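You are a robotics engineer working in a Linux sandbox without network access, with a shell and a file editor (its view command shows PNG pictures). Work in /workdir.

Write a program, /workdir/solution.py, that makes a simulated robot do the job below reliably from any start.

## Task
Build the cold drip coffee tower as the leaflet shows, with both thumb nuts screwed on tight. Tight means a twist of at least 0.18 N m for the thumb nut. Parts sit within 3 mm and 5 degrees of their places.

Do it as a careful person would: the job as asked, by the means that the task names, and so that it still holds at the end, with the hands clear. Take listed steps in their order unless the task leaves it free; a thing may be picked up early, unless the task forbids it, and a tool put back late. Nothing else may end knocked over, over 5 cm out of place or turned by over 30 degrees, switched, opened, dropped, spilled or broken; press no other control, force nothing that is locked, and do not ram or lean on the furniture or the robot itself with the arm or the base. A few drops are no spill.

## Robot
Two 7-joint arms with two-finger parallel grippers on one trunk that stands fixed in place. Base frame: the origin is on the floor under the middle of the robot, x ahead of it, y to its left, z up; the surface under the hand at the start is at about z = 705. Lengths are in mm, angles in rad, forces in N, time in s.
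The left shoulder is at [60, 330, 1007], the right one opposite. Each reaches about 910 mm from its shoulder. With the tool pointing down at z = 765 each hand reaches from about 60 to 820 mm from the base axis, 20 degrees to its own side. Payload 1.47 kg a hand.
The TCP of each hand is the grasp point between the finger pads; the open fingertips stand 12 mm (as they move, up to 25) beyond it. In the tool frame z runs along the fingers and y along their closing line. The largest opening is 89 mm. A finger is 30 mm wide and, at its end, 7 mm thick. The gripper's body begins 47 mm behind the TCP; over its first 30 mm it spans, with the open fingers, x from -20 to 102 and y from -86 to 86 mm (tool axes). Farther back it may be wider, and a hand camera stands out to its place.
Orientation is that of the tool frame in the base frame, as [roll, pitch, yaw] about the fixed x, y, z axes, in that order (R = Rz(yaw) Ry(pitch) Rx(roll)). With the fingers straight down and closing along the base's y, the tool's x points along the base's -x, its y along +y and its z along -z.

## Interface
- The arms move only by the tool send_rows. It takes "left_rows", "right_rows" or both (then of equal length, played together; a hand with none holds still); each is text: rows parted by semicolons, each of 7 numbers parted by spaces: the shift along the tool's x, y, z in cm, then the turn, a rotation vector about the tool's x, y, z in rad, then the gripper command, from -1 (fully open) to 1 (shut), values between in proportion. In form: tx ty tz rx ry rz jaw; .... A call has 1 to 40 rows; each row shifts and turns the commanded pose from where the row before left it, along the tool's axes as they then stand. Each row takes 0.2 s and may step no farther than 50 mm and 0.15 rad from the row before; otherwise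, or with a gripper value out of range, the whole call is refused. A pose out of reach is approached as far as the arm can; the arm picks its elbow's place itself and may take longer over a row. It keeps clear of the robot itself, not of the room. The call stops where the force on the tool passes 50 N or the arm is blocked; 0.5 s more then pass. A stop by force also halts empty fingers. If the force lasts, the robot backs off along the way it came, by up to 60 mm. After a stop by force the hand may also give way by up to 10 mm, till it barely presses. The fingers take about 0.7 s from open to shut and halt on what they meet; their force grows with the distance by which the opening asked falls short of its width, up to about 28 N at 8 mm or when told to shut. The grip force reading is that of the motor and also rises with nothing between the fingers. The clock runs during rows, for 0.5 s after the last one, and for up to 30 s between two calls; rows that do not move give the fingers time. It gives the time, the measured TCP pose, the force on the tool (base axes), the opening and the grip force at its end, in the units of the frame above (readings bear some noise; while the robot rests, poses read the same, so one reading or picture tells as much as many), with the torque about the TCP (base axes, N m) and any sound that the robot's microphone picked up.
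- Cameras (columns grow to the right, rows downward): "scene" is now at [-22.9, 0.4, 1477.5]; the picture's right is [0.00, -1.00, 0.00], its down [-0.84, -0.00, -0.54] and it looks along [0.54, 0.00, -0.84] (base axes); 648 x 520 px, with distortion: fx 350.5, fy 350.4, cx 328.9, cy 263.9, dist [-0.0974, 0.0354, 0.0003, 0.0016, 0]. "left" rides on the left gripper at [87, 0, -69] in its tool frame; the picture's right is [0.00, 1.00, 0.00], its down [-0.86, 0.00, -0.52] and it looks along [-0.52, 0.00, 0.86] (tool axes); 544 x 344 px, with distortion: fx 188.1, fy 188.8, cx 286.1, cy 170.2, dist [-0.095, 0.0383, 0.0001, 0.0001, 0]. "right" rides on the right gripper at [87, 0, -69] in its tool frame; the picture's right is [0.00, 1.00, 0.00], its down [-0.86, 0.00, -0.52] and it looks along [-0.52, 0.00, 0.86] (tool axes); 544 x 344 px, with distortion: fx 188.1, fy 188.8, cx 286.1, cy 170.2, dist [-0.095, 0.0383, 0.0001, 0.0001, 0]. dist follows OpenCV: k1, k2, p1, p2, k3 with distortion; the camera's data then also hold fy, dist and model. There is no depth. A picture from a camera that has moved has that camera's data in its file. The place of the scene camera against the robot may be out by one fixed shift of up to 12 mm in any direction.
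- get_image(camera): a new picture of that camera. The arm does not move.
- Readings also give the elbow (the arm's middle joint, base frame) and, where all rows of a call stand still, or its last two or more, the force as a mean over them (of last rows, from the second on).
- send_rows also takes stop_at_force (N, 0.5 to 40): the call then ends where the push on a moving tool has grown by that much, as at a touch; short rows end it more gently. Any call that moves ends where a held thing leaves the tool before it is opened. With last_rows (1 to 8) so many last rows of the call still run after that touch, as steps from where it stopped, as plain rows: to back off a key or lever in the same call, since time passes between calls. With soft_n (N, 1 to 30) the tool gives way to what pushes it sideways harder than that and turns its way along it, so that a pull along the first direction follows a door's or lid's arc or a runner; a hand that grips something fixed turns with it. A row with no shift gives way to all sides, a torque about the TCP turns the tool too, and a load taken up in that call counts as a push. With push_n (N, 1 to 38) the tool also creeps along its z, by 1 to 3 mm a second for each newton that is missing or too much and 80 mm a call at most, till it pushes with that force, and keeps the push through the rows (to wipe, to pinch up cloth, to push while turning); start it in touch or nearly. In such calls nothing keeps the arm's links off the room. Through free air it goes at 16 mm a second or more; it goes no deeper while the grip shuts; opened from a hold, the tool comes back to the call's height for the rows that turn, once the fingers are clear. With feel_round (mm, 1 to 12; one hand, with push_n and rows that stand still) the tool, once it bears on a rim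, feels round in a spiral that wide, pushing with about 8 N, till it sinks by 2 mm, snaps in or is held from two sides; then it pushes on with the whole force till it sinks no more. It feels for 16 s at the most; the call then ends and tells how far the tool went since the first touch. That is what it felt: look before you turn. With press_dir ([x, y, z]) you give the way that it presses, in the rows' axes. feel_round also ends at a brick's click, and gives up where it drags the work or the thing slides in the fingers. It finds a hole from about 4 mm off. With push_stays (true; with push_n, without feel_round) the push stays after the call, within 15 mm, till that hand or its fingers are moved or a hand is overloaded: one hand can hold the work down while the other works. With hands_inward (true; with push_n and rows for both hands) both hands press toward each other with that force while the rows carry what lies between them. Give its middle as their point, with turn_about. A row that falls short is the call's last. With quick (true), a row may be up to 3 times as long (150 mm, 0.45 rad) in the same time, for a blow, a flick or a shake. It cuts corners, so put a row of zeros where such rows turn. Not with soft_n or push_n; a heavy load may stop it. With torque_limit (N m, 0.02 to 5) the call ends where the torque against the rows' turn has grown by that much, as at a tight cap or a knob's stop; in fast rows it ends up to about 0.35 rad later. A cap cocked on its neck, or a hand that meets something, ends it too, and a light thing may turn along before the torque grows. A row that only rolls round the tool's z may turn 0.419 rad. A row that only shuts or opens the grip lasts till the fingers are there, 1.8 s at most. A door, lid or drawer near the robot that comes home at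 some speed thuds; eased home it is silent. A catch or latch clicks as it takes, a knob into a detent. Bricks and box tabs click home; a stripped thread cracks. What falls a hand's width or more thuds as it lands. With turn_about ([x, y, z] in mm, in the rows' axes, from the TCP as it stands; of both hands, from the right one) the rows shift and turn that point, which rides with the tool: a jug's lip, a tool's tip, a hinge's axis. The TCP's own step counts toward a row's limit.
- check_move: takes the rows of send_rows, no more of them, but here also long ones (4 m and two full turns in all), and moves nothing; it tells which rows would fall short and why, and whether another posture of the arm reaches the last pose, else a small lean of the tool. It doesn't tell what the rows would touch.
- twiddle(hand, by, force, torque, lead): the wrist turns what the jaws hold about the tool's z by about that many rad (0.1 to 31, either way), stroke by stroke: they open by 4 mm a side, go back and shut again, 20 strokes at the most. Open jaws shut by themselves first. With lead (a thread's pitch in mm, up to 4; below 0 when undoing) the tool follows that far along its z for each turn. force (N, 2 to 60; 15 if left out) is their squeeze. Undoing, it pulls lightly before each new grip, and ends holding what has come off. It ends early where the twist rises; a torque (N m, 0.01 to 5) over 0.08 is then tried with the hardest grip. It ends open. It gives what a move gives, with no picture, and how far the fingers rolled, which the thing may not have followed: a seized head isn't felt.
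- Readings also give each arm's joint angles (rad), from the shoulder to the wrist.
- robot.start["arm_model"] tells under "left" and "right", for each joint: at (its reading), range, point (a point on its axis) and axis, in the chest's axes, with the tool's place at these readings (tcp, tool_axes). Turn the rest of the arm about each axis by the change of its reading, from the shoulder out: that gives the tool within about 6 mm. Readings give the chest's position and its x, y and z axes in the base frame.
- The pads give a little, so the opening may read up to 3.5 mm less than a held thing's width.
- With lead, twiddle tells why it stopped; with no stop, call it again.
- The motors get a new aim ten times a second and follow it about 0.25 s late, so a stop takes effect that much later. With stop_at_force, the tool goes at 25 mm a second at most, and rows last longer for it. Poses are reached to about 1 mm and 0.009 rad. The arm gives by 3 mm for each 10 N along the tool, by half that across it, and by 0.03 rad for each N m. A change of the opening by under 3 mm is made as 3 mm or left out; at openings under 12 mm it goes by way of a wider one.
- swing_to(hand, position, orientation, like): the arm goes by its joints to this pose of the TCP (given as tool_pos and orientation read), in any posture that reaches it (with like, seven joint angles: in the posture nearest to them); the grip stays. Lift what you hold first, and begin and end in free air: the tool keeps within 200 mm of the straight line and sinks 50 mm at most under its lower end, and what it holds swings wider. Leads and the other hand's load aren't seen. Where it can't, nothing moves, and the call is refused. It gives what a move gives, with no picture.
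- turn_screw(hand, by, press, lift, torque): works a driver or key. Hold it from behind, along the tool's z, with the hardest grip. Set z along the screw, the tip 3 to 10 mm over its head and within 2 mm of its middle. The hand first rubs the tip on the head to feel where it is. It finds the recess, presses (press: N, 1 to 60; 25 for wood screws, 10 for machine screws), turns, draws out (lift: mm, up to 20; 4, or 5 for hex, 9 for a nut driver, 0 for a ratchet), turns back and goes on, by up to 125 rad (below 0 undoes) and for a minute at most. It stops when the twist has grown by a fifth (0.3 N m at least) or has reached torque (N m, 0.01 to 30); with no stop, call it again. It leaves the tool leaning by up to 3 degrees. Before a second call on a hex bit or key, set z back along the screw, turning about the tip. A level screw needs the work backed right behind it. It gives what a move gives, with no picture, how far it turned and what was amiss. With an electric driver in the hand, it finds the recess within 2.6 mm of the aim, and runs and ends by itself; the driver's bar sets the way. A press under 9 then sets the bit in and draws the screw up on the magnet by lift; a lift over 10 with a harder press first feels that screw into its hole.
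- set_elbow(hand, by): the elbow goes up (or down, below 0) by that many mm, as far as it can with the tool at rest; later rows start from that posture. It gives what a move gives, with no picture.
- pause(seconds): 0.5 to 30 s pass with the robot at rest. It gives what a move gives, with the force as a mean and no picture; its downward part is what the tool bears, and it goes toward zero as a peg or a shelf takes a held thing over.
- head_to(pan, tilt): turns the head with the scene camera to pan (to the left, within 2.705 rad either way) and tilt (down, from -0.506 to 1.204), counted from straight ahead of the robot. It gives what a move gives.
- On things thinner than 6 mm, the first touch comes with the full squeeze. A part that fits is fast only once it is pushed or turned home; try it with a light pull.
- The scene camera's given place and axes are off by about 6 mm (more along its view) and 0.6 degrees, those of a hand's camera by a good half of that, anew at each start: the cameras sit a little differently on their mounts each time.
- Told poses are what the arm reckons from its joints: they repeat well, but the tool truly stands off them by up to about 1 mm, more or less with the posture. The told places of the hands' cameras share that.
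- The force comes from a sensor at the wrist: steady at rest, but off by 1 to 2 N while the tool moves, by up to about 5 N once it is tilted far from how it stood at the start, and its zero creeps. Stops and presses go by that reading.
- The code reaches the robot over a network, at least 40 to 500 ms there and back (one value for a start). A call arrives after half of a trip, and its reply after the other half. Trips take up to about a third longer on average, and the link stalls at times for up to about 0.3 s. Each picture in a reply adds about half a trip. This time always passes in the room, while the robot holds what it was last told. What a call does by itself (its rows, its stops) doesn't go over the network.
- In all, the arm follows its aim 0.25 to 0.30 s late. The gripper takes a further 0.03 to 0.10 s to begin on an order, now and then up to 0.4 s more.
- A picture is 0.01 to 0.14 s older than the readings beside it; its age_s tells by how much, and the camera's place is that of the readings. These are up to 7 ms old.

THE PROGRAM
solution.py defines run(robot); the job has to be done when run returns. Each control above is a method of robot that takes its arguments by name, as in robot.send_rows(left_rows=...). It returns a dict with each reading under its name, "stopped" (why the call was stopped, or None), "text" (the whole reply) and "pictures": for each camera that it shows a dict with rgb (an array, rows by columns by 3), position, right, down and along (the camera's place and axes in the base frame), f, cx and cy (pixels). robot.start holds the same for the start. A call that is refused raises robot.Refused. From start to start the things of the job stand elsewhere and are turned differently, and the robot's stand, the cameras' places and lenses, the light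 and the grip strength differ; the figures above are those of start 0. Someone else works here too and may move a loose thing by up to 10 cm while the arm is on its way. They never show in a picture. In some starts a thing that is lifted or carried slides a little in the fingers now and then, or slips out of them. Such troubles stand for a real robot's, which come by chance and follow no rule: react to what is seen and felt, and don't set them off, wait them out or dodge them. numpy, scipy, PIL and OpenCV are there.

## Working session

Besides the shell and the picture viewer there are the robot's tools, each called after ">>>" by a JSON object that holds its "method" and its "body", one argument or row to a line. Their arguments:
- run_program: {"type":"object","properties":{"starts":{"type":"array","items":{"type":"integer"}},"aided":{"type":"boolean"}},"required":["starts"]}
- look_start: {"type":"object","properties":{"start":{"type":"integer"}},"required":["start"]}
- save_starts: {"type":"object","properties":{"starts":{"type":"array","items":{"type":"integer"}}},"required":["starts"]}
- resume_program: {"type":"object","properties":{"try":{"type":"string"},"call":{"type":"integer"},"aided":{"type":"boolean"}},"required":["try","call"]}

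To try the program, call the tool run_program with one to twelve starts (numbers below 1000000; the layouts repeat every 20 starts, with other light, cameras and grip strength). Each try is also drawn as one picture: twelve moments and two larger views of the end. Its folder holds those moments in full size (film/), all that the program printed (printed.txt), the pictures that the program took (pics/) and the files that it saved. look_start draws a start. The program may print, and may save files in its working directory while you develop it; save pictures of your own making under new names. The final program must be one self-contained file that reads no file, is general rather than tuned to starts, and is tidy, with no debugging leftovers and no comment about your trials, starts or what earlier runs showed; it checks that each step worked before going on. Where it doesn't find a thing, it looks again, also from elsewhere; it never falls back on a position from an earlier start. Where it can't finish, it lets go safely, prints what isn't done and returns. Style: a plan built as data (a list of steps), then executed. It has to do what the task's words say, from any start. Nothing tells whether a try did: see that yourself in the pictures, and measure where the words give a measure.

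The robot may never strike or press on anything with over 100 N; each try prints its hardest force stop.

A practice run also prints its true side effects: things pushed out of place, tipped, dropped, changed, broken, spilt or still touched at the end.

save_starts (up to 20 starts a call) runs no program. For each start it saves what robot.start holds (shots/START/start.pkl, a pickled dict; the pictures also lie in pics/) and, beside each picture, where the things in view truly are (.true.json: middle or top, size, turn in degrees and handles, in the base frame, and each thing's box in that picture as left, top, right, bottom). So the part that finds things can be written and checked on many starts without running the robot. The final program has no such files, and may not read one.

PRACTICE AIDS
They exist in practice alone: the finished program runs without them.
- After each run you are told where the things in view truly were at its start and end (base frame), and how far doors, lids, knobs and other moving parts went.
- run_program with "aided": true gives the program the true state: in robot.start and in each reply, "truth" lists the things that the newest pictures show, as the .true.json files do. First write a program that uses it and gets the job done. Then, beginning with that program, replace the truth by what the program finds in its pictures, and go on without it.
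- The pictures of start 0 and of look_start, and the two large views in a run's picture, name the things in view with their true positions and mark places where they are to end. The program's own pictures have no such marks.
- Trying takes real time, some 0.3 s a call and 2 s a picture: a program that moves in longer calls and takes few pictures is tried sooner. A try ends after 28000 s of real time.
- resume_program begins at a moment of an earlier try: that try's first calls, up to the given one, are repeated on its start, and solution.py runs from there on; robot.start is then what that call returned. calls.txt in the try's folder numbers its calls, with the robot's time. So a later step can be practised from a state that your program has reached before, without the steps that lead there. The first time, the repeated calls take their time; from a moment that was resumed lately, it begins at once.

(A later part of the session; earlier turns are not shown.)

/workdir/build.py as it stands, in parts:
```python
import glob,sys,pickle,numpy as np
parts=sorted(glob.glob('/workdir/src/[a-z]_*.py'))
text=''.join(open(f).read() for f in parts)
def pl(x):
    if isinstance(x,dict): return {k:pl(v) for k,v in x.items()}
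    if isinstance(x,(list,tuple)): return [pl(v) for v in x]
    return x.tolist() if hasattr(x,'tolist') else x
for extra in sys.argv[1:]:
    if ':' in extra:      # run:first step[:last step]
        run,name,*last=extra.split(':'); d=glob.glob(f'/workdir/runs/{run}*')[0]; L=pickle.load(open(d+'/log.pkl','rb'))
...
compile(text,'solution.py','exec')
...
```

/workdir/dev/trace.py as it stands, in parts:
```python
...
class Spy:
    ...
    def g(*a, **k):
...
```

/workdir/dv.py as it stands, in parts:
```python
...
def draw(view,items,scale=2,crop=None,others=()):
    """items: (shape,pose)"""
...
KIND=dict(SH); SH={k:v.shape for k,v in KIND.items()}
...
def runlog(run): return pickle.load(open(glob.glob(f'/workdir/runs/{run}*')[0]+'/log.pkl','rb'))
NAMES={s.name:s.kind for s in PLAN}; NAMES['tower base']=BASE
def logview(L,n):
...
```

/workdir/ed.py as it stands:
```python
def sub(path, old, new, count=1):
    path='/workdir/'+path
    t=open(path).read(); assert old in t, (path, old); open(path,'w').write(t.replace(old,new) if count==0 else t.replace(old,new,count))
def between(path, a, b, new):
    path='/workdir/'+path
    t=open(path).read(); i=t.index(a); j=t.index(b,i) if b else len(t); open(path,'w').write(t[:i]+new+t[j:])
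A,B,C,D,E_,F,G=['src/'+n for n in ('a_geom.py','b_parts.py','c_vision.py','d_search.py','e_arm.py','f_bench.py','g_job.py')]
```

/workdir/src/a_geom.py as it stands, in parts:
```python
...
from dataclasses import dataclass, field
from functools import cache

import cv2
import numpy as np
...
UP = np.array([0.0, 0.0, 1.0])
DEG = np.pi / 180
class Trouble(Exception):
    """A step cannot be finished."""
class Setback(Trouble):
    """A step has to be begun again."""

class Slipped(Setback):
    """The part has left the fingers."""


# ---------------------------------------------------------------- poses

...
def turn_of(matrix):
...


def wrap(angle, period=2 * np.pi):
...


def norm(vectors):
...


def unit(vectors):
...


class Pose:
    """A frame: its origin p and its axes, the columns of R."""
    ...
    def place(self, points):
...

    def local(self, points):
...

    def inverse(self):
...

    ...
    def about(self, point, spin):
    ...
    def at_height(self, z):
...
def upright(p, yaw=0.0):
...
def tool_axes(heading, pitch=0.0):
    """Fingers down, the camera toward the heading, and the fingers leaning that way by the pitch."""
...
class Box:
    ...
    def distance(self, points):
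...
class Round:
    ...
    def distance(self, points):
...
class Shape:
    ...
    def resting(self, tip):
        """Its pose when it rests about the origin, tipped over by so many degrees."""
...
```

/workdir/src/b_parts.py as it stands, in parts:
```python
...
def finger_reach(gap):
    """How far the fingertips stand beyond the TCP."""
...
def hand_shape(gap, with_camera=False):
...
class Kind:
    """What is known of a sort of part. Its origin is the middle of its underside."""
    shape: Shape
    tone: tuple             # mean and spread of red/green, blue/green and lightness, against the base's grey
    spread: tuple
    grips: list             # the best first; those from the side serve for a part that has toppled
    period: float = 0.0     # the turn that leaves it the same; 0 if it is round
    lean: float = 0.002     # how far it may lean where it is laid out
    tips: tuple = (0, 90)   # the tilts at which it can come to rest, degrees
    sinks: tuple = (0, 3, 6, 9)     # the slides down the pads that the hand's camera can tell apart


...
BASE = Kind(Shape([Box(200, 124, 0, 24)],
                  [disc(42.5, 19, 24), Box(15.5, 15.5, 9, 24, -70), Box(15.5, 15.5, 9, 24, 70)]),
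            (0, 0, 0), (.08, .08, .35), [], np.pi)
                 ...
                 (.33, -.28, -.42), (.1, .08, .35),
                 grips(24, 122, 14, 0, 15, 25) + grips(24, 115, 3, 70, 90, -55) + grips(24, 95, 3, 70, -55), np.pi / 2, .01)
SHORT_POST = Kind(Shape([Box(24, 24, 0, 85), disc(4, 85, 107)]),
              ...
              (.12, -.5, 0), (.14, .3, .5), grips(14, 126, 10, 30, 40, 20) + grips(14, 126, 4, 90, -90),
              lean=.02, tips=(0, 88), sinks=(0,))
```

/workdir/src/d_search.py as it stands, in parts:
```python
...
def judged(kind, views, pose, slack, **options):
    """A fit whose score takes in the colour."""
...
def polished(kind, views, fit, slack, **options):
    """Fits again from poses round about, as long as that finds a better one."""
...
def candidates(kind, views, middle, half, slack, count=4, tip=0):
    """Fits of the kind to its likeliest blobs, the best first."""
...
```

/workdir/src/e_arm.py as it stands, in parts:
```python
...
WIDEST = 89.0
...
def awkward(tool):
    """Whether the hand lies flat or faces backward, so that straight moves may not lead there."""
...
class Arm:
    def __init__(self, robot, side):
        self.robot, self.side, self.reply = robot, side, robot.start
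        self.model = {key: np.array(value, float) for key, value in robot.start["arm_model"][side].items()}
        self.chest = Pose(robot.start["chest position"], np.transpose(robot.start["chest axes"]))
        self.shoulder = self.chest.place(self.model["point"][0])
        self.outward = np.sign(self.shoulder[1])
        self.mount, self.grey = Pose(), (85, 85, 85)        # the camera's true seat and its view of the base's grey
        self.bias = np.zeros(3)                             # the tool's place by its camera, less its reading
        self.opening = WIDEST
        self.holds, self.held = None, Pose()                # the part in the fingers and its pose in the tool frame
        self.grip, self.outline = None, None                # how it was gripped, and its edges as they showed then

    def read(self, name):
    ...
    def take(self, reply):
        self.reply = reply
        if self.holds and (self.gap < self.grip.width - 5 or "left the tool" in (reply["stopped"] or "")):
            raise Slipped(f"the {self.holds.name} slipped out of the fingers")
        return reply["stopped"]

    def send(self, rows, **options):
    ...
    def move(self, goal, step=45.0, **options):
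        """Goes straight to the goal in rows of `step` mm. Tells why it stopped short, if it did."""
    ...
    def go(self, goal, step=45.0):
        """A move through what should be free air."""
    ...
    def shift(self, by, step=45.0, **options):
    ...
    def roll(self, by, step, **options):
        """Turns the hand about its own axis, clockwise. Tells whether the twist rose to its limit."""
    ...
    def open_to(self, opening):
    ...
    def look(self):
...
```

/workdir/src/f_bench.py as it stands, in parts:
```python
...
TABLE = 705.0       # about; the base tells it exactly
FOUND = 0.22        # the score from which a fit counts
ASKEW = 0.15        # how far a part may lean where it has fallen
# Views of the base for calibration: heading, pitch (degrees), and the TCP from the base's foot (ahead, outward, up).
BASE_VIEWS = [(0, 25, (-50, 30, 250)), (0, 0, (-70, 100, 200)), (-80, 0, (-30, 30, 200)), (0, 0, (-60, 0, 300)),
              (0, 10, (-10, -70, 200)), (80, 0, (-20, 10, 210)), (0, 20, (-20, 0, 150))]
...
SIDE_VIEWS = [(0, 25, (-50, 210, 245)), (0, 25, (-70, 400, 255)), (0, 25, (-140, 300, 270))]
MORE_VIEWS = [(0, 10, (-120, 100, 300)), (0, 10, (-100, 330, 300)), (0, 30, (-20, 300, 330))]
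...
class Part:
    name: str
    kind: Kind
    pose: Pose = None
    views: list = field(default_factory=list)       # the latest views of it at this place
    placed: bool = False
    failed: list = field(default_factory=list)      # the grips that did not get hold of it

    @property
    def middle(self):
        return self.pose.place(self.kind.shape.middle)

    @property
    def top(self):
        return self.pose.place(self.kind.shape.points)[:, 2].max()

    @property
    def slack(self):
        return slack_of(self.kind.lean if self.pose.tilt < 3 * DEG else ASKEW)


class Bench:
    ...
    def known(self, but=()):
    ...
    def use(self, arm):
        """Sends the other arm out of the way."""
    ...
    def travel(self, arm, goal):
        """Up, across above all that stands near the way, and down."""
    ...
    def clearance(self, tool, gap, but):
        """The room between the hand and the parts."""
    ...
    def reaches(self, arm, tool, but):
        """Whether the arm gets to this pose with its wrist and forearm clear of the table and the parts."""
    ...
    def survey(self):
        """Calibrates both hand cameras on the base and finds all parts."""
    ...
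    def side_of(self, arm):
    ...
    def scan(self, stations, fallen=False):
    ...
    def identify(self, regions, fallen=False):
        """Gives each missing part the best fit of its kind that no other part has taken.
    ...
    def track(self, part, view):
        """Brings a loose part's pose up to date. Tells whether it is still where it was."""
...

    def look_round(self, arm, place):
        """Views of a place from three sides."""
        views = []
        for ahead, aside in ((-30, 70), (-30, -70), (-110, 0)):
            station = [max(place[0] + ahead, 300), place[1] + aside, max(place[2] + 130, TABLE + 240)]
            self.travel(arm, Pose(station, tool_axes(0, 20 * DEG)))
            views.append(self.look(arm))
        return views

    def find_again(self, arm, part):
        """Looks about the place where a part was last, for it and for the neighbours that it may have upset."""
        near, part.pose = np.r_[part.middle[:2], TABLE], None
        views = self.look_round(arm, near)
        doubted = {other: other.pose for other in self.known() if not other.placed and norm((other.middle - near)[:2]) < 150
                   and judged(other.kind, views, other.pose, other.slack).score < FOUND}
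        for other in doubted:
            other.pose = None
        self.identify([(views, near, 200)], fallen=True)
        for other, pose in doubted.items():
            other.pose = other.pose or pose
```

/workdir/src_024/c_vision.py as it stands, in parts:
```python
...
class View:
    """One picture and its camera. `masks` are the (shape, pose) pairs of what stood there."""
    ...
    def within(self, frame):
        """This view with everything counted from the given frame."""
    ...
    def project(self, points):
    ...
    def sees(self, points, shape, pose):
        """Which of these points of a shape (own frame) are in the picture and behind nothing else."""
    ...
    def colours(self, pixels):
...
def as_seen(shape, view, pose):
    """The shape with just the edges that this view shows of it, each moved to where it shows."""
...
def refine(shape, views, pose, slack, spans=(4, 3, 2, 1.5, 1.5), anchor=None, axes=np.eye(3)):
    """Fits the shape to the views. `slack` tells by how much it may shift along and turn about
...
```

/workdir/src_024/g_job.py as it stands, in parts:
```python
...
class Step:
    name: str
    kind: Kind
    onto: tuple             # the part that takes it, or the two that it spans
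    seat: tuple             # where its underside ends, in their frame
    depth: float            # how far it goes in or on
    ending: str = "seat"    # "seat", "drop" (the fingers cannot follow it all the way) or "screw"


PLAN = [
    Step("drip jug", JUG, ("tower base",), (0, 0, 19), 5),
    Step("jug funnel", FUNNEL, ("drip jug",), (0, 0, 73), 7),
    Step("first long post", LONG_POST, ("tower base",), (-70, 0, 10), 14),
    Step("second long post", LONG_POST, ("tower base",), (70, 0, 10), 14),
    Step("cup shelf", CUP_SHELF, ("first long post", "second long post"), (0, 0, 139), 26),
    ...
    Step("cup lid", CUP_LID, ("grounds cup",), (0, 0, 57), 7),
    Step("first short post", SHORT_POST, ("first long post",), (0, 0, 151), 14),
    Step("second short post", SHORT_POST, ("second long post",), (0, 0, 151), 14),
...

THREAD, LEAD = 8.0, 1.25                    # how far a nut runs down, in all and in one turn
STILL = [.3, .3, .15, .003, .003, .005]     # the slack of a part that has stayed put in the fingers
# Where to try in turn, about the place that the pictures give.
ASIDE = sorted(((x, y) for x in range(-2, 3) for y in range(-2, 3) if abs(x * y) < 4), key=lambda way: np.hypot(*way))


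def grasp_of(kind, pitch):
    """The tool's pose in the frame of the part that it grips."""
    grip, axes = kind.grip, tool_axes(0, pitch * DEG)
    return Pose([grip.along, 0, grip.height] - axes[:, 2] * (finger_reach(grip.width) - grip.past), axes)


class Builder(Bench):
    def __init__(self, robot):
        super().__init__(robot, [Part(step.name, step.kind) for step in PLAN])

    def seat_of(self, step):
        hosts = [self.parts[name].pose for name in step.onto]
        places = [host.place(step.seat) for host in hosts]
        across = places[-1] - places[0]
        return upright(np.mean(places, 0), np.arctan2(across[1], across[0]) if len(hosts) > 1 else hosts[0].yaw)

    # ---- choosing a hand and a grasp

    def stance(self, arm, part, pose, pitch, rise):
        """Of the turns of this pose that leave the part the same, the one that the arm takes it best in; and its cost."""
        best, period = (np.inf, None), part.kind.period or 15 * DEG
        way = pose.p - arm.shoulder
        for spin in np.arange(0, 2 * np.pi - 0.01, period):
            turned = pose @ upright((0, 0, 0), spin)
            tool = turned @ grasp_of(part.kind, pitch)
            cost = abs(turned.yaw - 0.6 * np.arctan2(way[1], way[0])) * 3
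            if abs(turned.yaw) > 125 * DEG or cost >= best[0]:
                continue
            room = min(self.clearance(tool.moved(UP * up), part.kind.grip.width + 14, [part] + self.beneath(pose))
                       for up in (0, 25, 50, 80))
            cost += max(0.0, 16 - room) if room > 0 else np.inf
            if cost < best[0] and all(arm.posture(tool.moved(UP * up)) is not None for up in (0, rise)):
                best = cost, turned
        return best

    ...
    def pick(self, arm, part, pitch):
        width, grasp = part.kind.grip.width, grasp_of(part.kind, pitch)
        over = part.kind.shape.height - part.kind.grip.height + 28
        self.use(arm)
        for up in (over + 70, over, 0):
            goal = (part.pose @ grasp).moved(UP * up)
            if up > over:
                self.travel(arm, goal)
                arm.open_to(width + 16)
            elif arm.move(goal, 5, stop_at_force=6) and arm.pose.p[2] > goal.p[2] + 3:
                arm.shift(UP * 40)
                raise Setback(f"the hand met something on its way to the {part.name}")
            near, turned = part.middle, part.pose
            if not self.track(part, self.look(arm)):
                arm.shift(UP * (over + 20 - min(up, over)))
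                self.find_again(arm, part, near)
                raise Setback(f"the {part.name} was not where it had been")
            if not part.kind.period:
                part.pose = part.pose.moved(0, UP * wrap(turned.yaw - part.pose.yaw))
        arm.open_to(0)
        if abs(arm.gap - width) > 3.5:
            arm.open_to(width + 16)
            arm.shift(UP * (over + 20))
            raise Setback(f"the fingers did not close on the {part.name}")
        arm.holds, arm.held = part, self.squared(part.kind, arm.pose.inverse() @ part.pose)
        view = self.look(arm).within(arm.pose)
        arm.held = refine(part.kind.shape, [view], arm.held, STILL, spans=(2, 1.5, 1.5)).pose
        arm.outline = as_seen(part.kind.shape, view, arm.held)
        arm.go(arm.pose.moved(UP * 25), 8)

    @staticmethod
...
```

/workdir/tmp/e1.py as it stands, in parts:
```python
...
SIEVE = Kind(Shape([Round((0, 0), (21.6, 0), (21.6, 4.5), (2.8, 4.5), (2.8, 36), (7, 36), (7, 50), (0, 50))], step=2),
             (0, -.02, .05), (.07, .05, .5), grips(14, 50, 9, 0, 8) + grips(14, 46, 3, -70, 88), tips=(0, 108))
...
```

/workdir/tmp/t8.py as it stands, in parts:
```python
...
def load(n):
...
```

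```bash
cd /workdir && cat > tmp/e2.py <<'E'
from ed import *
sub(F,'''    failed: list = field(default_factory=list)      # the grips that did not get hold of it
''','''    failed: list = field(default_factory=list)      # the grips that did not get hold of it
    missed: np.ndarray = None                       # where it was lost from sight

    def lose(self):
        self.missed, self.pose, self.views, self.placed = self.middle, None, [], False
''')
sub(E_,'''            raise Slipped(f"the {self.holds.name} slipped out of the fingers")''','''            part, self.holds = self.holds, None
            part.pose = self.pose @ self.held
            part.lose()
            raise Setback(f"the {part.name} slipped out of the fingers")''')
sub(A,'''class Slipped(Setback):
    """The part has left the fingers."""


''','')
sub(E_,'''        self.grip, self.outline = None, None                # how it was gripped, and its edges as they showed then
''','''        self.grip, self.origin = None, None                 # how and where it was gripped,
        self.outline = None                                 # and its edges as they showed then
''')
between(F,'    def look_round',None,'''    def look_round(self, arm, place):
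        """Views of a place from three sides."""
        height, views = max(place[2] + 130, TABLE + 240), []
        arm.go(arm.pose.at_height(max(arm.pose.p[2], height)))
        for ahead, aside in ((-30, 70), (-30, -70), (-110, 0)):
            self.travel(arm, Pose([max(place[0] + ahead, 300), place[1] + aside, height], tool_axes(0, 20 * DEG)))
            views.append(self.look(arm))
        return views

    def find_again(self, part):
        """Looks for a part where it was lost, and for the neighbours that it may have upset; then all over the table."""
        if part.missed is not None:
            arm, near = self.active, np.r_[part.missed[:2], TABLE]
            arm.open_to(max(arm.gap, arm.grip.width + 16))
            views = self.look_round(arm, near)
            doubted = {other: other.pose for other in self.known()
                       if not other.placed and norm((other.middle - near)[:2]) < 150
                       and judged(other.kind, views, other.pose, other.slack).score < FOUND}
            for other in doubted:
                other.pose = None
            self.identify([(views, near, 200)], fallen=True)
            for other, pose in doubted.items():
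                other.pose = other.pose or pose
        for stations in (SIDE_VIEWS, MORE_VIEWS):
            if not part.pose:
                self.scan(stations, fallen=True)
        if not part.pose:
            raise Trouble(f"the {part.name} is not to be found")

    def follow_base(self, arm, view):
        """Makes sure that the tower stands where it did."""
        if refine(BASE.shape, [view], self.base.pose, STILL).score > FOUND:
            return
        old, views = self.base.pose, self.look_round(arm, self.base.middle)
        fits = candidates(BASE, views, old.p, (130, 130), [8, 8, .3, .002, .002, .15], count=2)
        if fits and fits[0].score > 1.3 * judged(BASE, views, old, STILL).score:
            moved = upright(fits[0].pose.p, old.yaw + wrap(fits[0].pose.yaw - old.yaw, np.pi)) @ old.inverse()
            for part in self.known():
                if part.placed:
                    part.pose, part.views = moved @ part.pose, []
            raise Setback("the tower base has been moved")
''')
sub(F,'''ASKEW = 0.15        # how far a part may lean where it has fallen
''','''ASKEW = 0.15        # how far a part may lean where it has fallen
STILL = [.3, .3, .15, .003, .003, .005]     # how far the fit of a part that has stayed put may stray
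''')
sub(G,'''or "screw"
''','''or "screw"
    push: float = 3.0       # the force that it is lowered with
''')
sub(G,'(-70, 0, 10), 14)','(-70, 0, 10), 14, push=7)'); sub(G,'(70, 0, 10), 14)','(70, 0, 10), 14, push=7)')
sub(G,'(0, 0, 151), 14)','(0, 0, 151), 14, push=7)',0)
between(G,'THREAD, LEAD',None,'''THREAD, LEAD = 8.0, 1.25        # how far a nut runs down, in all and in one turn
# Where to try in turn, about the place that the pictures give.
ASIDE = sorted(((x, y) for x in range(-4, 5) for y in range(-4, 5) if np.hypot(x, y) < (2.5 if (x + y) % 2 else 4.1)),
               key=lambda way: np.hypot(*way))
# Free places on the table, from the base's foot.
SPOTS = [(-120, 0), (-130, 50), (-130, -50), (130, 0), (130, -50), (-170, 0)]


class Builder(Bench):
    def __init__(self, robot):
        super().__init__(robot, [Part(step.name, step.kind) for step in PLAN])

    def seat_of(self, step):
        hosts = [self.parts[name].pose for name in step.onto]
        places = [host.place(step.seat) for host in hosts]
        across = places[-1] - places[0]
        return upright(np.mean(places, 0), np.arctan2(across[1], across[0]) if len(hosts) > 1 else hosts[0].yaw)

    # ---- choosing a hand and a grip

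    def stance(self, arm, part, grip, pose, rise):
        """Of the turns of this pose that leave the part the same, the one that suits the arm best; and its cost."""
        best, way = (np.inf, None), pose.p - arm.shoulder
        floor = min(pose.place(part.kind.shape.points)[:, 2].min(), self.base.pose.p[2] + 4)
        # The hand is meant to come close to the parts of the tower that stand on this pose's axis.
        near = [part] + [other for other in self.known() if other.placed and norm((other.pose.p - pose.p)[:2]) < 10]
        for spin in np.arange(0, 2 * np.pi - 0.01, part.kind.period or 15 * DEG):
            turned = pose @ upright((0, 0, 0), spin)
            tool = turned @ grip.tool
            heading = np.arctan2(tool.R[0, 1], -tool.R[1, 1])
            cost = 3 * abs(wrap(heading - 0.6 * np.arctan2(way[1], way[0]))) + 20 * abs(tool.R[2, 1])
            if cost >= best[0] or tool.place(hand_shape(round(grip.width), True).points)[:, 2].min() < floor:
                continue
            room = min(self.clearance(tool.moved(UP * up), grip.width + 14, near) for up in (0, 25, 50, 80))
            cost += max(0.0, 16 - room) if room > 0 else np.inf
            if cost < best[0] and all(self.reaches(arm, tool.moved(UP * up), near) for up in (0, rise)):
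                best = cost, turned
        return best

    def choose(self, part, start, goal, rise, from_above=False):
        """The arm, the grip, and the part's pose as it is taken, that get it best from the start to the goal."""
        options = []
        for rank, grip in enumerate(part.kind.grips):
            for arm in () if from_above and awkward(grip.tool) else self.arms:
                cost = 3 * rank + 15 * part.failed.count(grip) + norm(start.p - arm.shoulder) / 50
                if all(cost < option[0] for option in options):
                    to_take, taken = self.stance(arm, part, grip, start, 80)
                    to_put, put = self.stance(arm, part, grip, goal, rise) if taken else (np.inf, None)
                    options += [(cost + to_take + to_put, arm, grip, taken)] * bool(put)
        return min(options, key=lambda option: option[0])[1:] if options else None

    def choose_for(self, step, start):
        return self.choose(self.parts[step.name], start, self.seat_of(step), step.depth + 45, step.ending != "seat")

    # ---- picking up

    def pick(self, part, arm, grip, taken):
        """Comes down on the part in three stages, with a look after each, and lifts it."""
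        part.pose = taken
        over = part.top - taken.place(grip.point)[2] + 28
        self.use(arm)
        arm.grip = grip
        for up in (over + 70, over, 0):
            goal = (part.pose @ grip.tool).moved(UP * up)
            if up > over:
                self.travel(arm, goal)
                arm.open_to(grip.width + 16)
            elif arm.move(goal, 5, stop_at_force=6) and arm.pose.p[2] > goal.p[2] + 3:
                part.failed.append(grip)
                part.lose()
                raise Setback(f"the hand met something on its way to the {part.name}")
            if not self.track(part, self.look(arm)):
                part.lose()
                raise Setback(f"the {part.name} was not where it had been")
            if not part.kind.period:
                part.pose = part.pose @ upright((0, 0, 0), turn_of(part.pose.R.T @ taken.R)[2])
        arm.open_to(0)
        if abs(arm.gap - grip.width) > 3.5:
            part.failed.append(grip)
            part.lose()
            raise Setback(f"the fingers did not close on the {part.name}")
        arm.holds, arm.held = part, self.squared(part.kind, grip, arm.pose.inverse() @ part.pose)
        view = self.look(arm).within(arm.pose)
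        arm.held = refine(part.kind.shape, [view], arm.held, STILL, spans=(2, 1.5, 1.5)).pose
        arm.origin, arm.outline = arm.pose @ arm.held, as_seen(part.kind.shape, view, arm.held)
        arm.go(arm.pose.moved(UP * 25), 8)

    @staticmethod
    def squared(kind, grip, held):
        """The pose in the tool frame after the closing pads have set the part square and midway between them."""
        pads = held.R[:, 1] if kind.period else unit(np.array([0, -1, 0]) + held.R[1, 2] * held.R[:, 2])
        squared = held.moved(0, np.cross(pads, [0, -1, 0]))
        squared.p += held.place(grip.point) * [1, 0, 1] - squared.place(grip.point)
        return squared

    def see_held(self, arm, view):
        """Measures how the part sits in the fingers, where it may have slid or swung since the last look."""
        part, view = arm.holds, view.within(arm.pose)
        down, pads = -arm.pose.R[2], arm.held.place(arm.grip.point)
        slack = [.7, .3, .2 + max(part.kind.sinks) / 6, .003, .02, .005]
        slid = [arm.held.about(pads, [0, swing, 0]).moved(down * sink) for sink in part.kind.sinks for swing in (0, -.06, .06)]
        fits = [refine(arm.outline, [view], pose, slack, spans=(3, 2, 1.5, 1.5), axes=arm.held.R) for pose in slid]
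        for fit in fits:
            fit.score /= 1.07 + 3.5 * norm(turn_of(fit.pose.R @ arm.held.R.T))
        best = max(fits, key=lambda fit: fit.score)
        if best.score > refine(arm.outline, [view], arm.held, STILL, spans=(2, 1.5, 1.5)).score:
            arm.held = best.pose
        part.pose = arm.pose @ arm.held

    def set_down(self, arm, pose):
        self.travel(arm, pose.moved(UP * 75) @ arm.held.inverse())
        self.see_held(arm, self.look(arm))
        arm.go(pose.moved(UP * 70) @ arm.held.inverse())
        self.lower(arm, pose, -8, 1.5)
        self.release(arm)

    def relay(self, part, step):
        """Sets a part down on the table so that it can be taken to its place from there."""
        for tip, (ahead, aside), yaw in product(part.kind.relays, SPOTS, (0, 90, -90, 180)):
            spot = upright(self.base.pose.p + [ahead, aside, 0], yaw * DEG) @ part.kind.shape.resting(tip)
            points = spot.place(part.kind.shape.points)
            if (yaw and not tip) or any(other.kind.shape.distance(other.pose.local(points)).min() < 25 for other in self.known([part])):
                continue
            choice = self.choose_for(step, spot) and self.choose(part, part.pose, spot, 75)
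            if choice:
                arm, grip, _ = choice
                put = self.stance(arm, part, grip, spot, 75)[1]
                self.pick(part, *choice)
                return self.set_down(arm, put)
        raise Trouble(f"the {step.name} is out of reach")

    def fetch(self, step):
        part = self.parts[step.name]
        if not part.pose:
            self.find_again(part)
        if not self.choose_for(step, part.pose):
            self.relay(part, step)
        choice = self.choose_for(step, part.pose)
        if not choice:
            raise Setback(f"the {step.name} lies badly")
        self.pick(part, *choice)

    # ---- putting in place

    def see_hosts(self, step, view):
        for name in step.onto:
            host = self.parts[name]
            host.views = host.views[-2:] + [view]
            host.pose = refine(host.kind.shape, host.views, host.pose, [2, 2, .3, .003, .003, .02], spans=(3, 2, 1.5, 1.5)).pose

    def aim(self, arm, step, yaw, up):
        """The tool's pose that holds the part upright, `up` above its seat."""
        seat = self.seat_of(step)
        yaw = yaw + (wrap(seat.yaw - yaw, step.kind.period) if step.kind.period else 0)
        return upright(seat.p + UP * up, yaw) @ arm.held.inverse()

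    def line_up(self, arm, target):
        """Shifts the held part's underside to the target, as nearly as the arm's steps allow."""
        for _ in range(3):
            miss = target - (arm.pose @ arm.held).p
            if abs(miss[:2]).max() < 0.6 and abs(miss[2]) < 1.5:
                break
            if arm.shift(np.round(miss), 2, stop_at_force=3):
                break

    def bring(self, arm, step):
        """Carries the part to just above its place, and sets the aim right by three looks."""
        put = self.stance(arm, arm.holds, arm.grip, self.seat_of(step), step.depth + 45)[1]
        if not put:
            raise Setback(f"the place of the {step.name} is out of reach")
        back = put.R[:, 0] * (0 if step.kind.period or awkward(arm.grip.tool) else -70)     # for a sight of the host
        self.travel(arm, self.aim(arm, step, put.yaw, step.depth + 45).moved(back))
        view = self.look(arm)
        self.follow_base(arm, view)
        for up in (step.depth + 20, step.depth + 8, None):
            self.see_held(arm, view)
            self.see_hosts(step, view)
            if up:
                goal = self.aim(arm, step, put.yaw, up)
                self.travel(arm, goal) if norm((goal.p - arm.pose.p)[:2]) > 90 else arm.go(goal.at_height(max(arm.pose.p[2], goal.p[2])))
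                arm.go(arm.pose.at_height(goal.p[2]), 15)
                view = self.look(arm)

    def height_over(self, arm, seat):
        return (arm.pose @ arm.held).p[2] - seat.p[2]

    def lower(self, arm, seat, to, step, force=3):
        return arm.shift(UP * (to - self.height_over(arm, seat)), step, stop_at_force=force)

    def insert(self, arm, step):
        """Lowers the part by feel. Where it bears on a rim, it is lifted a little and tried a little aside."""
        seat, end, home = self.seat_of(step), -5.0, 2.0
        if step.ending == "drop":       # only the thin ends of the fingers fit into the host
            end = self.height_over(arm, seat) - (arm.pose.p[2] - finger_reach(arm.gap) - self.parts[step.onto[0]].top + 7)
            home = end + 4.5
        middle, height, tries = seat.p, step.depth, 0
        while tries < len(ASIDE):
            self.line_up(arm, np.r_[middle[:2] + ASIDE[tries], seat.p[2] + height + 3])
            self.lower(arm, seat, end, 1.0, step.push)
            reached, tries = self.height_over(arm, seat), tries + 1
            if reached < home or step.ending == "screw":
                return
            if reached < height - 3.5:
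                middle, height, tries = (arm.pose @ arm.held).p, reached, 1
            if tries >= 9 and reached < min(6.5, step.depth - 3):       # it is home, and has slid in the fingers
                return
            height = max(height, reached)
            arm.shift(UP * (height + 3 - reached), 3)
            self.see_held(arm, self.look(arm))
        raise Setback(f"the {step.name} does not go into its place")

    def release(self, arm, spare=10):
        part, arm.holds = arm.holds, None
        part.pose, part.views = arm.pose @ arm.held, []
        arm.open_to(arm.grip.width + spare)
        arm.go(arm.pose.moved(UP * 45), 10)

    def screw(self, arm, step):
        """Runs the nut down stroke by stroke, squares the post that it has dragged round, and tightens it."""
        middle, floor, left = (arm.pose @ arm.held).p[:2], self.seat_of(step).p[2], THREAD

        def regrip(heading):
            arm.open_to(arm.grip.width + 8)
            arm.roll(arm.pose.yaw - heading, 0.4)
            arm.held = arm.grip.tool.inverse()
            arm.go(upright((*middle, floor + max(left, 0)), heading) @ arm.grip.tool)
            arm.open_to(0)

        for _ in range(26):
            heading = arm.pose.yaw
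            hard = arm.roll(heading + 1.3, 0.25, torque_limit=0.08)
            if hard and left < 3:
                break
            if hard:        # cocked on the thread
                arm.roll(-1.0, 0.2)
            left -= (heading - arm.pose.yaw) / (2 * np.pi) * LEAD
            regrip(1.3)
        else:
            raise Trouble(f"the {step.name} does not run down")
        left = 0
        regrip(-0.3)
        arm.roll(-0.8, 0.1)                         # the post follows to the other end of its play
        arm.roll(0.05, 0.03)                        # and back to the middle,
        arm.send([np.zeros(6)] * 5, push_n=5)       # where a push holds it
        arm.roll(1.3, 0.1, push_n=5, torque_limit=0.1)
        for limit in (0.25, 0.25, 0.22, 0.2):
            regrip(0.5)
            if arm.roll(1.0, 0.08, torque_limit=limit):
                return
        raise Trouble(f"the {step.name} could not be made tight")

    def confirm(self, arm, step):
        """Looks whether the part sits in its place; if in doubt, from three sides more."""
        part, seat = self.parts[step.name], self.seat_of(step)
        part.pose, part.placed = upright((*part.pose.p[:2], seat.p[2]), part.pose.yaw), True
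        arm.open_to(WIDEST)
        views = [self.look(arm)]
        for last in (False, True):
            seated = judged(part.kind, views, part.pose, [2, 2, .5, .005, .005, .05])
            free = polished(part.kind, views, seated, [4, 4, 4, .1, .1, .1])
            amiss = free.score > max(1.25 * seated.score, FOUND) and (norm(free.pose.p - seat.p) > 4 or free.pose.tilt > 6 * DEG)
            if not amiss and (seated.score > FOUND or last or step.ending == "drop"):
                part.pose, part.views = seated.pose, views
                return
            if not last:
                views += self.look_round(arm, part.middle)
        part.pose, part.views, part.placed = free.pose, views, False
        raise (Setback if step.ending == "seat" else Trouble)(f"the {step.name} does not sit in its place")

    def perform(self, step):
        for attempt in range(ATTEMPTS):
            try:
                if self.active.holds and attempt % 2 == 0:      # a new grip may do better
                    self.set_down(self.active, self.active.origin)
                if not self.active.holds:
                    self.fetch(step)
                self.bring(self.active, step)
                self.insert(self.active, step)
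                if step.ending == "screw":
                    self.screw(self.active, step)
                self.release(self.active, 4 if step.ending == "drop" else 10)
                return self.confirm(self.active, step)
            except (Setback, self.robot.Refused) as setback:
                print(f"{step.name}: {setback}")
        raise Trouble(f"the {step.name} could not be put in place")


def run(robot):
    builder = Builder(robot)
    builder.survey()
    for step in PLAN:
        builder.perform(step)
    builder.use(None)
''')
sub(G,'# Where to try in turn','ATTEMPTS = 7                    # for each step\n# Where to try in turn')
sub(G,"                self.travel(arm, goal) if norm((goal.p - arm.pose.p)[:2]) > 90 else arm.go(goal.at_height(max(arm.pose.p[2], goal.p[2])))\n","                arm.go(goal.at_height(max(arm.pose.p[2], goal.p[2])))\n")
sub(G,"""        view = self.look(arm)
        self.follow_base(arm, view)
""","""        view = self.look(arm)
        if not self.base_stays(arm, view):
            self.travel(arm, self.aim(arm, step, put.yaw, step.depth + 45).moved(back))
            view = self.look(arm)
""")
between(F,'    def follow_base',None,'''    def base_stays(self, arm, view):
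        """Whether the view shows the tower where it stood. If not, the arm looks round and follows it."""
        if refine(BASE.shape, [view], self.base.pose, STILL).score > FOUND:
            return True
        old, views = self.base.pose, self.look_round(arm, self.base.middle)
        fits = candidates(BASE, views, old.p, (130, 130), [8, 8, .3, .002, .002, .15], count=2)
        if fits and fits[0].score > 1.3 * judged(BASE, views, old, STILL).score:
            moved = upright(fits[0].pose.p, old.yaw + wrap(fits[0].pose.yaw - old.yaw, np.pi)) @ old.inverse()
            for part in self.known():
                if part.placed:
                    part.pose, part.views = moved @ part.pose, []
        return False
''')
sub(A,'from functools import cache\n','from functools import cache\nfrom itertools import product\n')
sub(B,'''    sinks: tuple = (0, 3, 6, 9) ''','''    relay: float = 0        # the tilt at which it can be set down
    sinks: tuple = (0, 3, 6, 9) ''')
sub(B,'np.pi / 2, .01)','np.pi / 2, .01, relay=90)'); sub(B,'tips=(0, 88), sinks','tips=(0, 88), relay=88, sinks')
sub(G,'''        for tip, (ahead, aside), yaw in product(part.kind.relays, SPOTS, (0, 90, -90, 180)):
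            spot = upright(self.base.pose.p + [ahead, aside, 0], yaw * DEG) @ part.kind.shape.resting(tip)
            points = spot.place(part.kind.shape.points)
            if (yaw and not tip) or any(''','''        rest = part.kind.shape.resting(part.kind.relay)
        for (ahead, aside), yaw in product(SPOTS, (90, -90, 0, 180) if part.kind.relay else (0,)):
            spot = upright(self.base.pose.p + [ahead, aside, 0], yaw * DEG) @ rest
            points = spot.place(part.kind.shape.points)
            if any(''')
E
python3 tmp/e2.py && python3 build.py && cat > tmp/k2.py <<'E'
exec(open('/workdir/dv.py').read())
# confirm/base scores from logs
import re
for run in ('024_start5','024_start6','024_start8','024_start15'):
    L=runlog(run); names=list(L['states']); out=[]; out2=[]
    for i,name in enumerate(names):
        lo=L['states'][name]['n']; hi=L['states'][names[i+1]]['n'] if i+1<len(names) else 1e9
        V=[v for v in L['views'] if lo<v['n']<=hi]
        held=[v for v in V if v['holds']]
        if len(held)<2: continue
        v=logview(L,held[1]['n']); f=refine(BASE.shape,[v],v.parts['tower base'],STILL); out.append(f'{f.score:.2f}/{f.count}')
        if V[-1]['holds']: continue
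        v=logview(L,V[-1]['n']); k=NAMES[name]; P=v.parts[name]
        s=judged(k,[v],P,[2,2,.5,.005,.005,.05]); g=polished(k,[v],s,[4,4,4,.1,.1,.1])
        out2.append(f'{name.split()[-1]} {s.score:.2f} {g.score/s.score:.2f} d{norm(g.pose.p-s.pose.p):.1f} t{g.pose.tilt/DEG:.0f}')
    print(run,' '.join(out)); print('   ',', '.join(out2))
E
python3 tmp/k2.py
```

```text
1344 lines
024_start5 0.67/370 0.73/247 0.73/378 0.73/260 0.72/243 0.80/114 0.82/147 0.77/122 0.78/119 0.67/247 0.63/239 0.61/90 0.60/97 0.49/66 0.72/121 0.62/71
    jug 0.65 1.00 d0.0 t0, funnel 0.58 1.00 d0.0 t0, post 0.50 1.00 d0.0 t0, post 0.56 1.03 d0.6 t0, shelf 0.31 1.00 d0.0 t0, cup 0.55 1.00 d0.0 t0, disc 0.12 2.50 d21.6 t15, lid 0.69 1.02 d0.3 t2, post 0.34 1.00 d0.0 t0, post 0.46 1.00 d0.0 t0, shelf 0.61 1.00 d0.0 t0, nut 0.49 1.08 d2.6 t1, nut 0.52 1.06 d0.5 t1, flask 0.56 1.00 d0.0 t0, needle 0.44 1.00 d0.0 t0, lid 0.57 1.03 d0.6 t1
024_start6 0.71/367 0.76/249 0.67/376 0.70/261 0.78/226 0.81/97 0.82/137 0.83/108 0.75/121 0.69/249 0.52/237 0.58/103 0.64/104 0.82/34 0.80/129 0.73/68
    jug 0.64 1.00 d0.0 t0, funnel 0.60 1.00 d0.0 t0, post 0.40 1.11 d1.4 t0, post 0.58 1.03 d1.3 t0, shelf 0.31 1.00 d0.0 t0, cup 0.52 1.02 d0.4 t0, disc 0.17 2.89 d24.8 t11, lid 0.49 1.00 d0.0 t0, post 0.34 1.11 d3.4 t2, post 0.50 1.00 d0.0 t0, shelf 0.57 1.02 d0.3 t0, nut 0.60 1.02 d1.0 t0, nut 0.59 1.04 d1.9 t1, flask 0.59 1.00 d0.0 t0, needle 0.37 1.06 d6.3 t6, lid 0.58 1.02 d0.5 t1
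024_start8 0.63/372 0.71/249 0.53/380 0.72/234 0.68/226 0.72/100 0.81/139 0.73/107 0.73/116 0.69/235 0.54/220 0.65/125 0.55/129 0.65/61 0.70/124 0.68/77
    jug 0.67 1.00 d0.0 t0, funnel 0.57 1.02 d0.4 t1, post 0.43 1.13 d1.4 t0, post 0.50 1.03 d1.5 t0, shelf 0.32 1.00 d0.0 t0, cup 0.48 1.12 d10.5 t4, disc 0.14 1.32 d4.7 t1, lid 0.75 1.01 d0.3 t1, post 0.28 1.15 d12.0 t8, post 0.41 1.00 d0.0 t0, shelf 0.61 1.00 d0.0 t0, nut 0.53 1.00 d0.0 t0, nut 0.43 1.16 d3.8 t2, flask 0.47 1.00 d0.0 t0, needle 0.36 1.10 d5.4 t1, lid 0.55 1.02 d0.5 t1
024_start15 0.66/392 0.71/276 0.74/190 0.82/244 0.72/215 0.78/121 0.79/151 0.73/131 0.80/113
    jug 0.63 1.03 d0.6 t0, funnel 0.58 1.03 d0.5 t2, post 0.43 1.03 d0.9 t0, post 0.54 1.00 d0.0 t0, shelf 0.43 1.00 d0.0 t0, cup 0.53 1.00 d0.0 t0, disc 0.09 4.03 d23.8 t4, lid 0.64 1.00 d0.0 t0
```

```bash
cd /workdir && cat > tmp/k3.py <<'E'
exec(open('/workdir/dv.py').read())
ims=[]
for run in ('024_start5','024_start6','024_start8','024_start15'):
    L=runlog(run); hi=L['states']['cup lid']['n']
    V=[v for v in L['views'] if v['n']<=hi]
    v=logview(L,V[-1]['n']); P=v.parts['sieve disc']
    c=v.project(P.place([[0,0,40]]))[0]*6
    for it in ([],[(SIEVE.shape,P)]):
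        im=draw(v,it,6); x,y=int(c[0]),int(c[1]); ims.append(im[max(y-170,0):y+170,x-170:x+170])
cv2.imwrite('tmp/a.png',np.vstack([np.hstack(ims[0::2]),np.hstack(ims[1::2])]))
E
python3 tmp/k3.py
```

```text
(no output)
```

View /workdir/tmp/a.png

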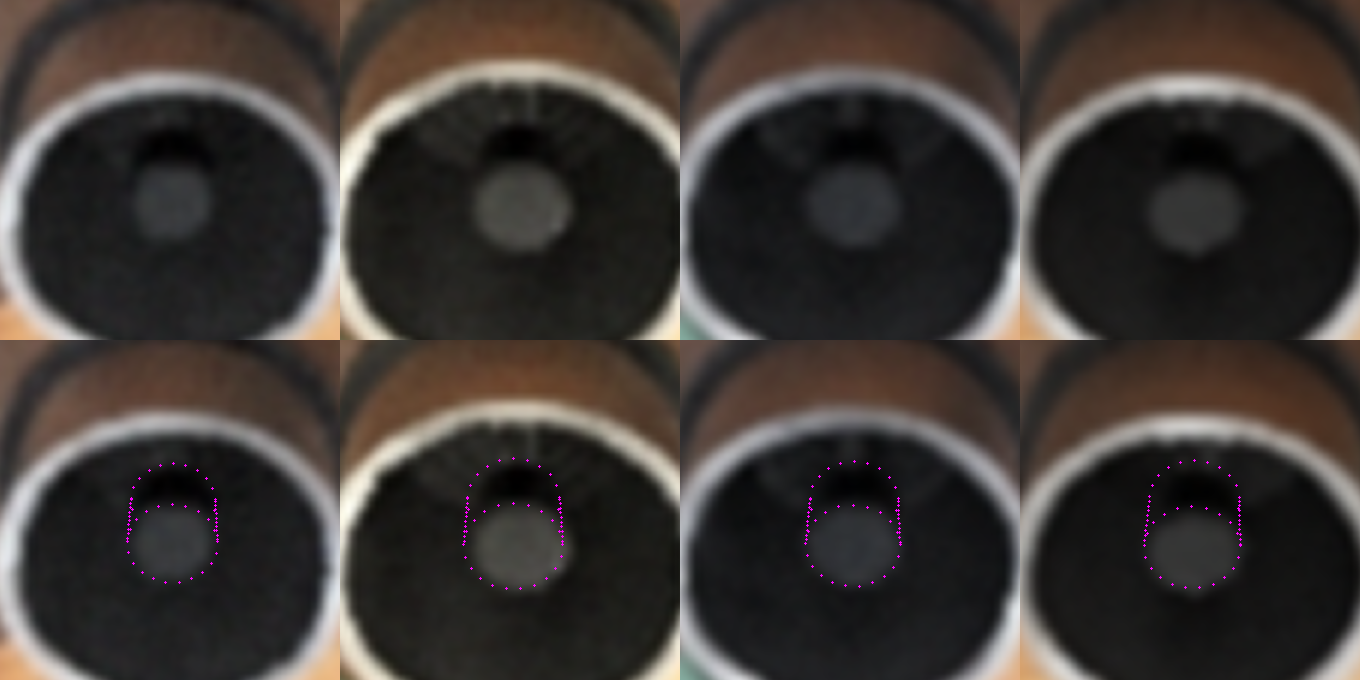

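```bash
cd /workdir && cat tmp/t9.py | head -40; ls runs | grep -E "^(009|010)" | tr '\n' ' '; ls runs/010_start12; cat dev/survey.py; cat > tmp/k3.py <<'E'
exec(open('/workdir/dv.py').read())
for run in ('024_start5','024_start6','024_start8','024_start15'):
    L=runlog(run); hi=L['states']['cup lid']['n']
    V=[v for v in L['views'] if v['n']<=hi]
    v=logview(L,V[-1]['n']); P=v.parts['sieve disc']
    f=refine(SIEVE.shape,[v],P,[2,2,.5,.005,.005,.05]); print(f.score,f.count,f.pose.p-P.p)
E
python3 tmp/k3.py
```

```text
import sys; sys.path.insert(0,'/workdir'); sys.path.insert(0,'/workdir/tmp')
from dv import *
from t8 import load
cal=pickle.load(open('tmp/cal.pkl','rb'))
def setup(n):
    log,V=load(n); base=Pose(*cal[n][0])
    for h,m in zip(('left','right'),cal[n][1]):
        for v in V[h]: v.camera=v.told@Pose(*m)
        pts=base.place([(x,y,24) for x in(-85,-55,55,85) for y in(-45,-25,25,45)])
        grey=np.median(np.vstack([v.colours(v.project(pts))[v.sees(pts)] for v in V[h][:7]]),0)
        for v in V[h]: v.grey=grey
    T=json.load(open(f'shots/{n}/pics/000_scene.true.json'))['things']
    return base,V,T
if __name__=='__main__':
  res={}
  for n in map(int,sys.argv[1:]):
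    base,V,T=setup(n); t0=time.time()
    for name,kind in KIND.items():
        if kind is BASE: continue
        tr=[truepose(t) for t in T if t['name']==name]
        side=1 if tr[0].p[1]>base.p[1] else -1
        views=V['left' if side>0 else 'right'][7:]
        z=base.p[2]+(12 if 'shelf' in name else 4)
        lean=.15 if 'shelf' in name else .02; slack=[8,8,4 if 'shelf' in name else 1.5,lean,lean,.2]
        fits=candidates(kind,views,(450,base.p[1]+side*290,z),(280,260),slack,count=8 if 'post' in name else 4)
        fits=[polished(kind,views,f,slack) for f in fits[:len(tr)+2] if f.score>0.12]
        fits=[f for f in fits if -4<f.pose.p[2]-base.p[2]<18]
        row=[(f.score,min(norm(f.pose.p-t.p) for t in tr),f.pose.p) for f in fits]
        good=[r for r in row if r[1]<5]; bad=[r for r in row if r[1]>=15]
        if name=='thumb nut': bad=[r for r in bad if not 70<r[1]<90]
        if len(tr)==2: good=[max([(f.score,norm(f.pose.p-t.p)) for f in fits if norm(f.pose.p-t.p)<5]+[(0,0)]) for t in tr]; good=[min(good)]
        if name=='cup shelf': good=[r for r in row if r[1]<12]
        res.setdefault(name,[]).append((n,max([r[0] for r in good]+[0]),max([r[0] for r in bad]+[0]),good[0][1] if good else -1))
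    print(n,round(time.time()-t0,1),end='; ')
  print()
  for k,v in res.items(): print(f'{k:13s}',' '.join(f'{100*g:2.0f}/{100*b:<2.0f}' for n,g,b,e in v),'err',np.round(max(e for *_,e in v),1))
009_start0 009_start1 009_start2 009_start3 009_start4 009_start5 009_start6 009_start7 009_start8 009_start9 010_start10 010_start11 010_start12 010_start13 010_start14 010_start15 010_start16 010_start17 010_start18 010_start19 calls.txt
film
film.png
log.pkl
pics
printed.txt
solution.py
import pickle
def run(robot):
    b=Bench(robot); log={'truth':robot.start.get('truth')}
    look=Arm.look
    def logged(self):
        v=look(self); log.setdefault(self.side,[]).append(dict(pic=self.lastpic,pose=(self.pose.p,self.pose.R),gap=self.gap,reply={k:v for k,v in self.reply.items() if k not in('pictures','truth')})); return v
    Arm.look=logged
    gi=robot.get_image
    class R:
        def __getattr__(s,k): return getattr(robot,k)
        def get_image(s,camera):
            r=gi(camera=camera); Arm.lastpic=r['pictures'][camera]; return r
    for a in b.arms: a.robot=R(); a.swing(a.home)
    b.robot=R()
    base=b.spot_base(); log['scene']=Arm.lastpic; log['base']=(base.p,base.R)
    o=np.r_[base.p[:2],TABLE]
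    for a in b.arms:
        b.views_from(a,BASE_VIEWS,o); a.shift(UP*100); b.views_from(a,SIDE_VIEWS,o); a.move(a.home)
        print(a.side,[x['reply']['stopped'] for x in log[a.side] if x['reply']['stopped']],min(x['reply'][a.side+'_joint angles'][5] for x in log[a.side]))
    pickle.dump(log,open('log.pkl','wb'))
0.277175523787133 53 [ 0.55  1.37 -0.04]
0.34262615909207317 54 [-0.88 -0.34 -0.1 ]
0.3005532978398008 54 [-0.56 -0.17 -0.08]
0.2275040315536061 53 [-0.62  0.49 -0.04]
```

```bash
cd /workdir && cat > tmp/e3.py <<'E'
from ed import *
between(G,'    def confirm','    def perform','''    def confirm(self, arm, step):
        """Looks whether the part sits in its place; if in doubt, from three sides more."""
        part, seat, slack = self.parts[step.name], self.seat_of(step), [2, 2, .5, .005, .005, .05]
        part.pose, part.placed = upright((*part.pose.p[:2], seat.p[2]), part.pose.yaw), True
        arm.open_to(WIDEST)
        part.views = [self.look(arm)]
        for last in (False, True):
            seated = best = judged(part.kind, part.views, part.pose, slack)
            if step.ending != "drop":       # too little shows of a part that lies deep in its host
                best = polished(part.kind, part.views, seated, [4, 4, 4, .1, .1, .1])
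            amiss = best.score > max(1.25 * seated.score, FOUND) and (norm(best.pose.p - seat.p) > 4 or best.pose.tilt > 6 * DEG)
            if not amiss and refine(part.kind.shape, part.views, seated.pose, STILL).score > 0.15:
                part.pose = seated.pose
                return
            if not last:
                part.views += self.look_round(arm, part.middle)
        if amiss:
            part.pose, part.placed = best.pose, False
            raise (Setback if step.ending == "seat" else Trouble)(f"the {step.name} does not sit in its place")
        print(f"the {step.name} went home by feel, but the pictures do not show it clearly")

''')
sub(F,'self.base.pose, STILL).score > FOUND:','self.base.pose, STILL).score > 0.4:')
E
python3 tmp/e3.py; cat tmp/t8.py | head -20; cat > tmp/s1.py <<'E'
exec(open('/workdir/dv.py').read())
cal=pickle.load(open('tmp/cal.pkl','rb'))
class Fk:
    def __init__(s,n): s.start=pickle.load(open(f'shots/{n}/start.pkl','rb'))
def setup(n):
    log=pickle.load(open(glob.glob(f'runs/0[01][09]_start{n}')[0]+'/log.pkl','rb'))
    b=Builder(Fk(n)); b.base.pose=base=Pose(*cal[n][0]); R=[]
    for a,m in zip(b.arms,cal[n][1]):
        V=[]
        for d in log[a.side]:
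            v=View(d['pic'],Pose(*m)); v.masks=[(hand_shape(round(d['gap'])),Pose(*d['pose']))]; V.append(v)
        top=np.array([(x,y,24) for x in(-88,-55,55,88) for y in(-45,-25,25,45)])
        grey=np.median(np.vstack([v.colours(v.project(base.place(top)))[v.sees(top,BASE.shape,base)] for v in V[:7]]),0)
        for v in V: v.grey=grey
        R.append((V[7:],b.side_of(a),280))
    return b,R
if __name__=='__main__':
  for n in map(int,sys.argv[1:]):
    b,R=setup(n); t0=time.time(); b.identify(R)
    T=json.load(open(f'shots/{n}/pics/000_scene.true.json'))['things']; out=[]
    for p in b.parts.values():
        if not p.pose: out.append(p.name+' MISSING'); continue
        mid=p.pose.place([0,0,p.kind.shape.height/2])
        d=min([norm(np.array(t['centre'])-mid) for t in T if KIND.get(t['name']) is p.kind]+[999])
        if d>3: out.append(f'{p.name} {d:.0f}')
    print(n,f'{time.time()-t0:.0f}s',out)
    pickle.dump({p.name:(p.pose.p,p.pose.R) for p in b.known()},open(f'tmp/lay{n}.pkl','wb'))
E
export OMP_NUM_THREADS=1; (python3 tmp/s1.py 0 1 2 3 4 5 6 7 8 9 > tmp/o1 2>&1 &  python3 tmp/s1.py 10 11 12 13 14 15 16 17 18 19 > tmp/o2 2>&1; wait); cat tmp/o1 tmp/o2
```

```text
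import sys; sys.path.insert(0,'/workdir')
from dv import *
def load(n):
    log=pickle.load(open(glob.glob(f'runs/0{"09" if n<10 else "10"}_start{n}/log.pkl')[0],'rb'))
    V={}
    for h in('left','right'):
        V[h]=[]
        for x in log[h]:
            v=View(x['pic']); v.masks.append((hand_shape(round(x['gap'])),Pose(*x['pose']))); V[h].append(v)
    return log,V
if __name__=='__main__':
  out={}
  for n in range(20):
    log,V=load(n); T=json.load(open(f'shots/{n}/pics/000_scene.true.json'))['things']
    b=truepose([t for t in T if t['name']=='tower base'][0]); t0=time.time()
    g=Pose(*log['base']); g=upright((*g.p[:2],705),g.yaw)
    base,mounts,q=calibrate_on(g,[V['left'][:7],V['right'][:7]])
    print(n,round(time.time()-t0,1),round(q,2),base.p-b.p,round(wrap(base.yaw-b.yaw,np.pi)/DEG,1),[(np.round(m.p,1).tolist(),np.round(turn_of(m.R)/DEG,2).tolist()) for m in mounts])
    out[n]=((base.p,base.R),[(m.p,m.R) for m in mounts])
  pickle.dump(out,open('tmp/cal.pkl','wb'))
Traceback (most recent call last):
  File "/workdir/tmp/s1.py", line 19, in <module>
    b,R=setup(n); t0=time.time(); b.identify(R)
        ~~~~~^^^
  File "/workdir/tmp/s1.py", line 6, in setup
    log=pickle.load(open(glob.glob(f'runs/0[01][09]_start{n}')[0]+'/log.pkl','rb'))
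                    ~~~~^^^^^^^^^^^^^^^^^^^^^^^^^^^^^^^^^^^^^^^^^^^^^^^^^^^^^^^^^^
FileNotFoundError: [Errno 2] No such file or directory: 'runs/019_start0/log.pkl'
10 31s ['first thumb nut 79', 'valve needle 3']
11 30s ['first thumb nut 80']
12 28s ['second thumb nut 80']
13 23s ['first thumb nut 79', 'second thumb nut 4']
14 31s ['second thumb nut 80']
15 30s ['first thumb nut 81']
16 32s ['first thumb nut 81', 'valve needle 3']
17 35s ['first thumb nut 80', 'valve needle 4']
18 29s ['second thumb nut 80']
19 25s ['second thumb nut 80']
```

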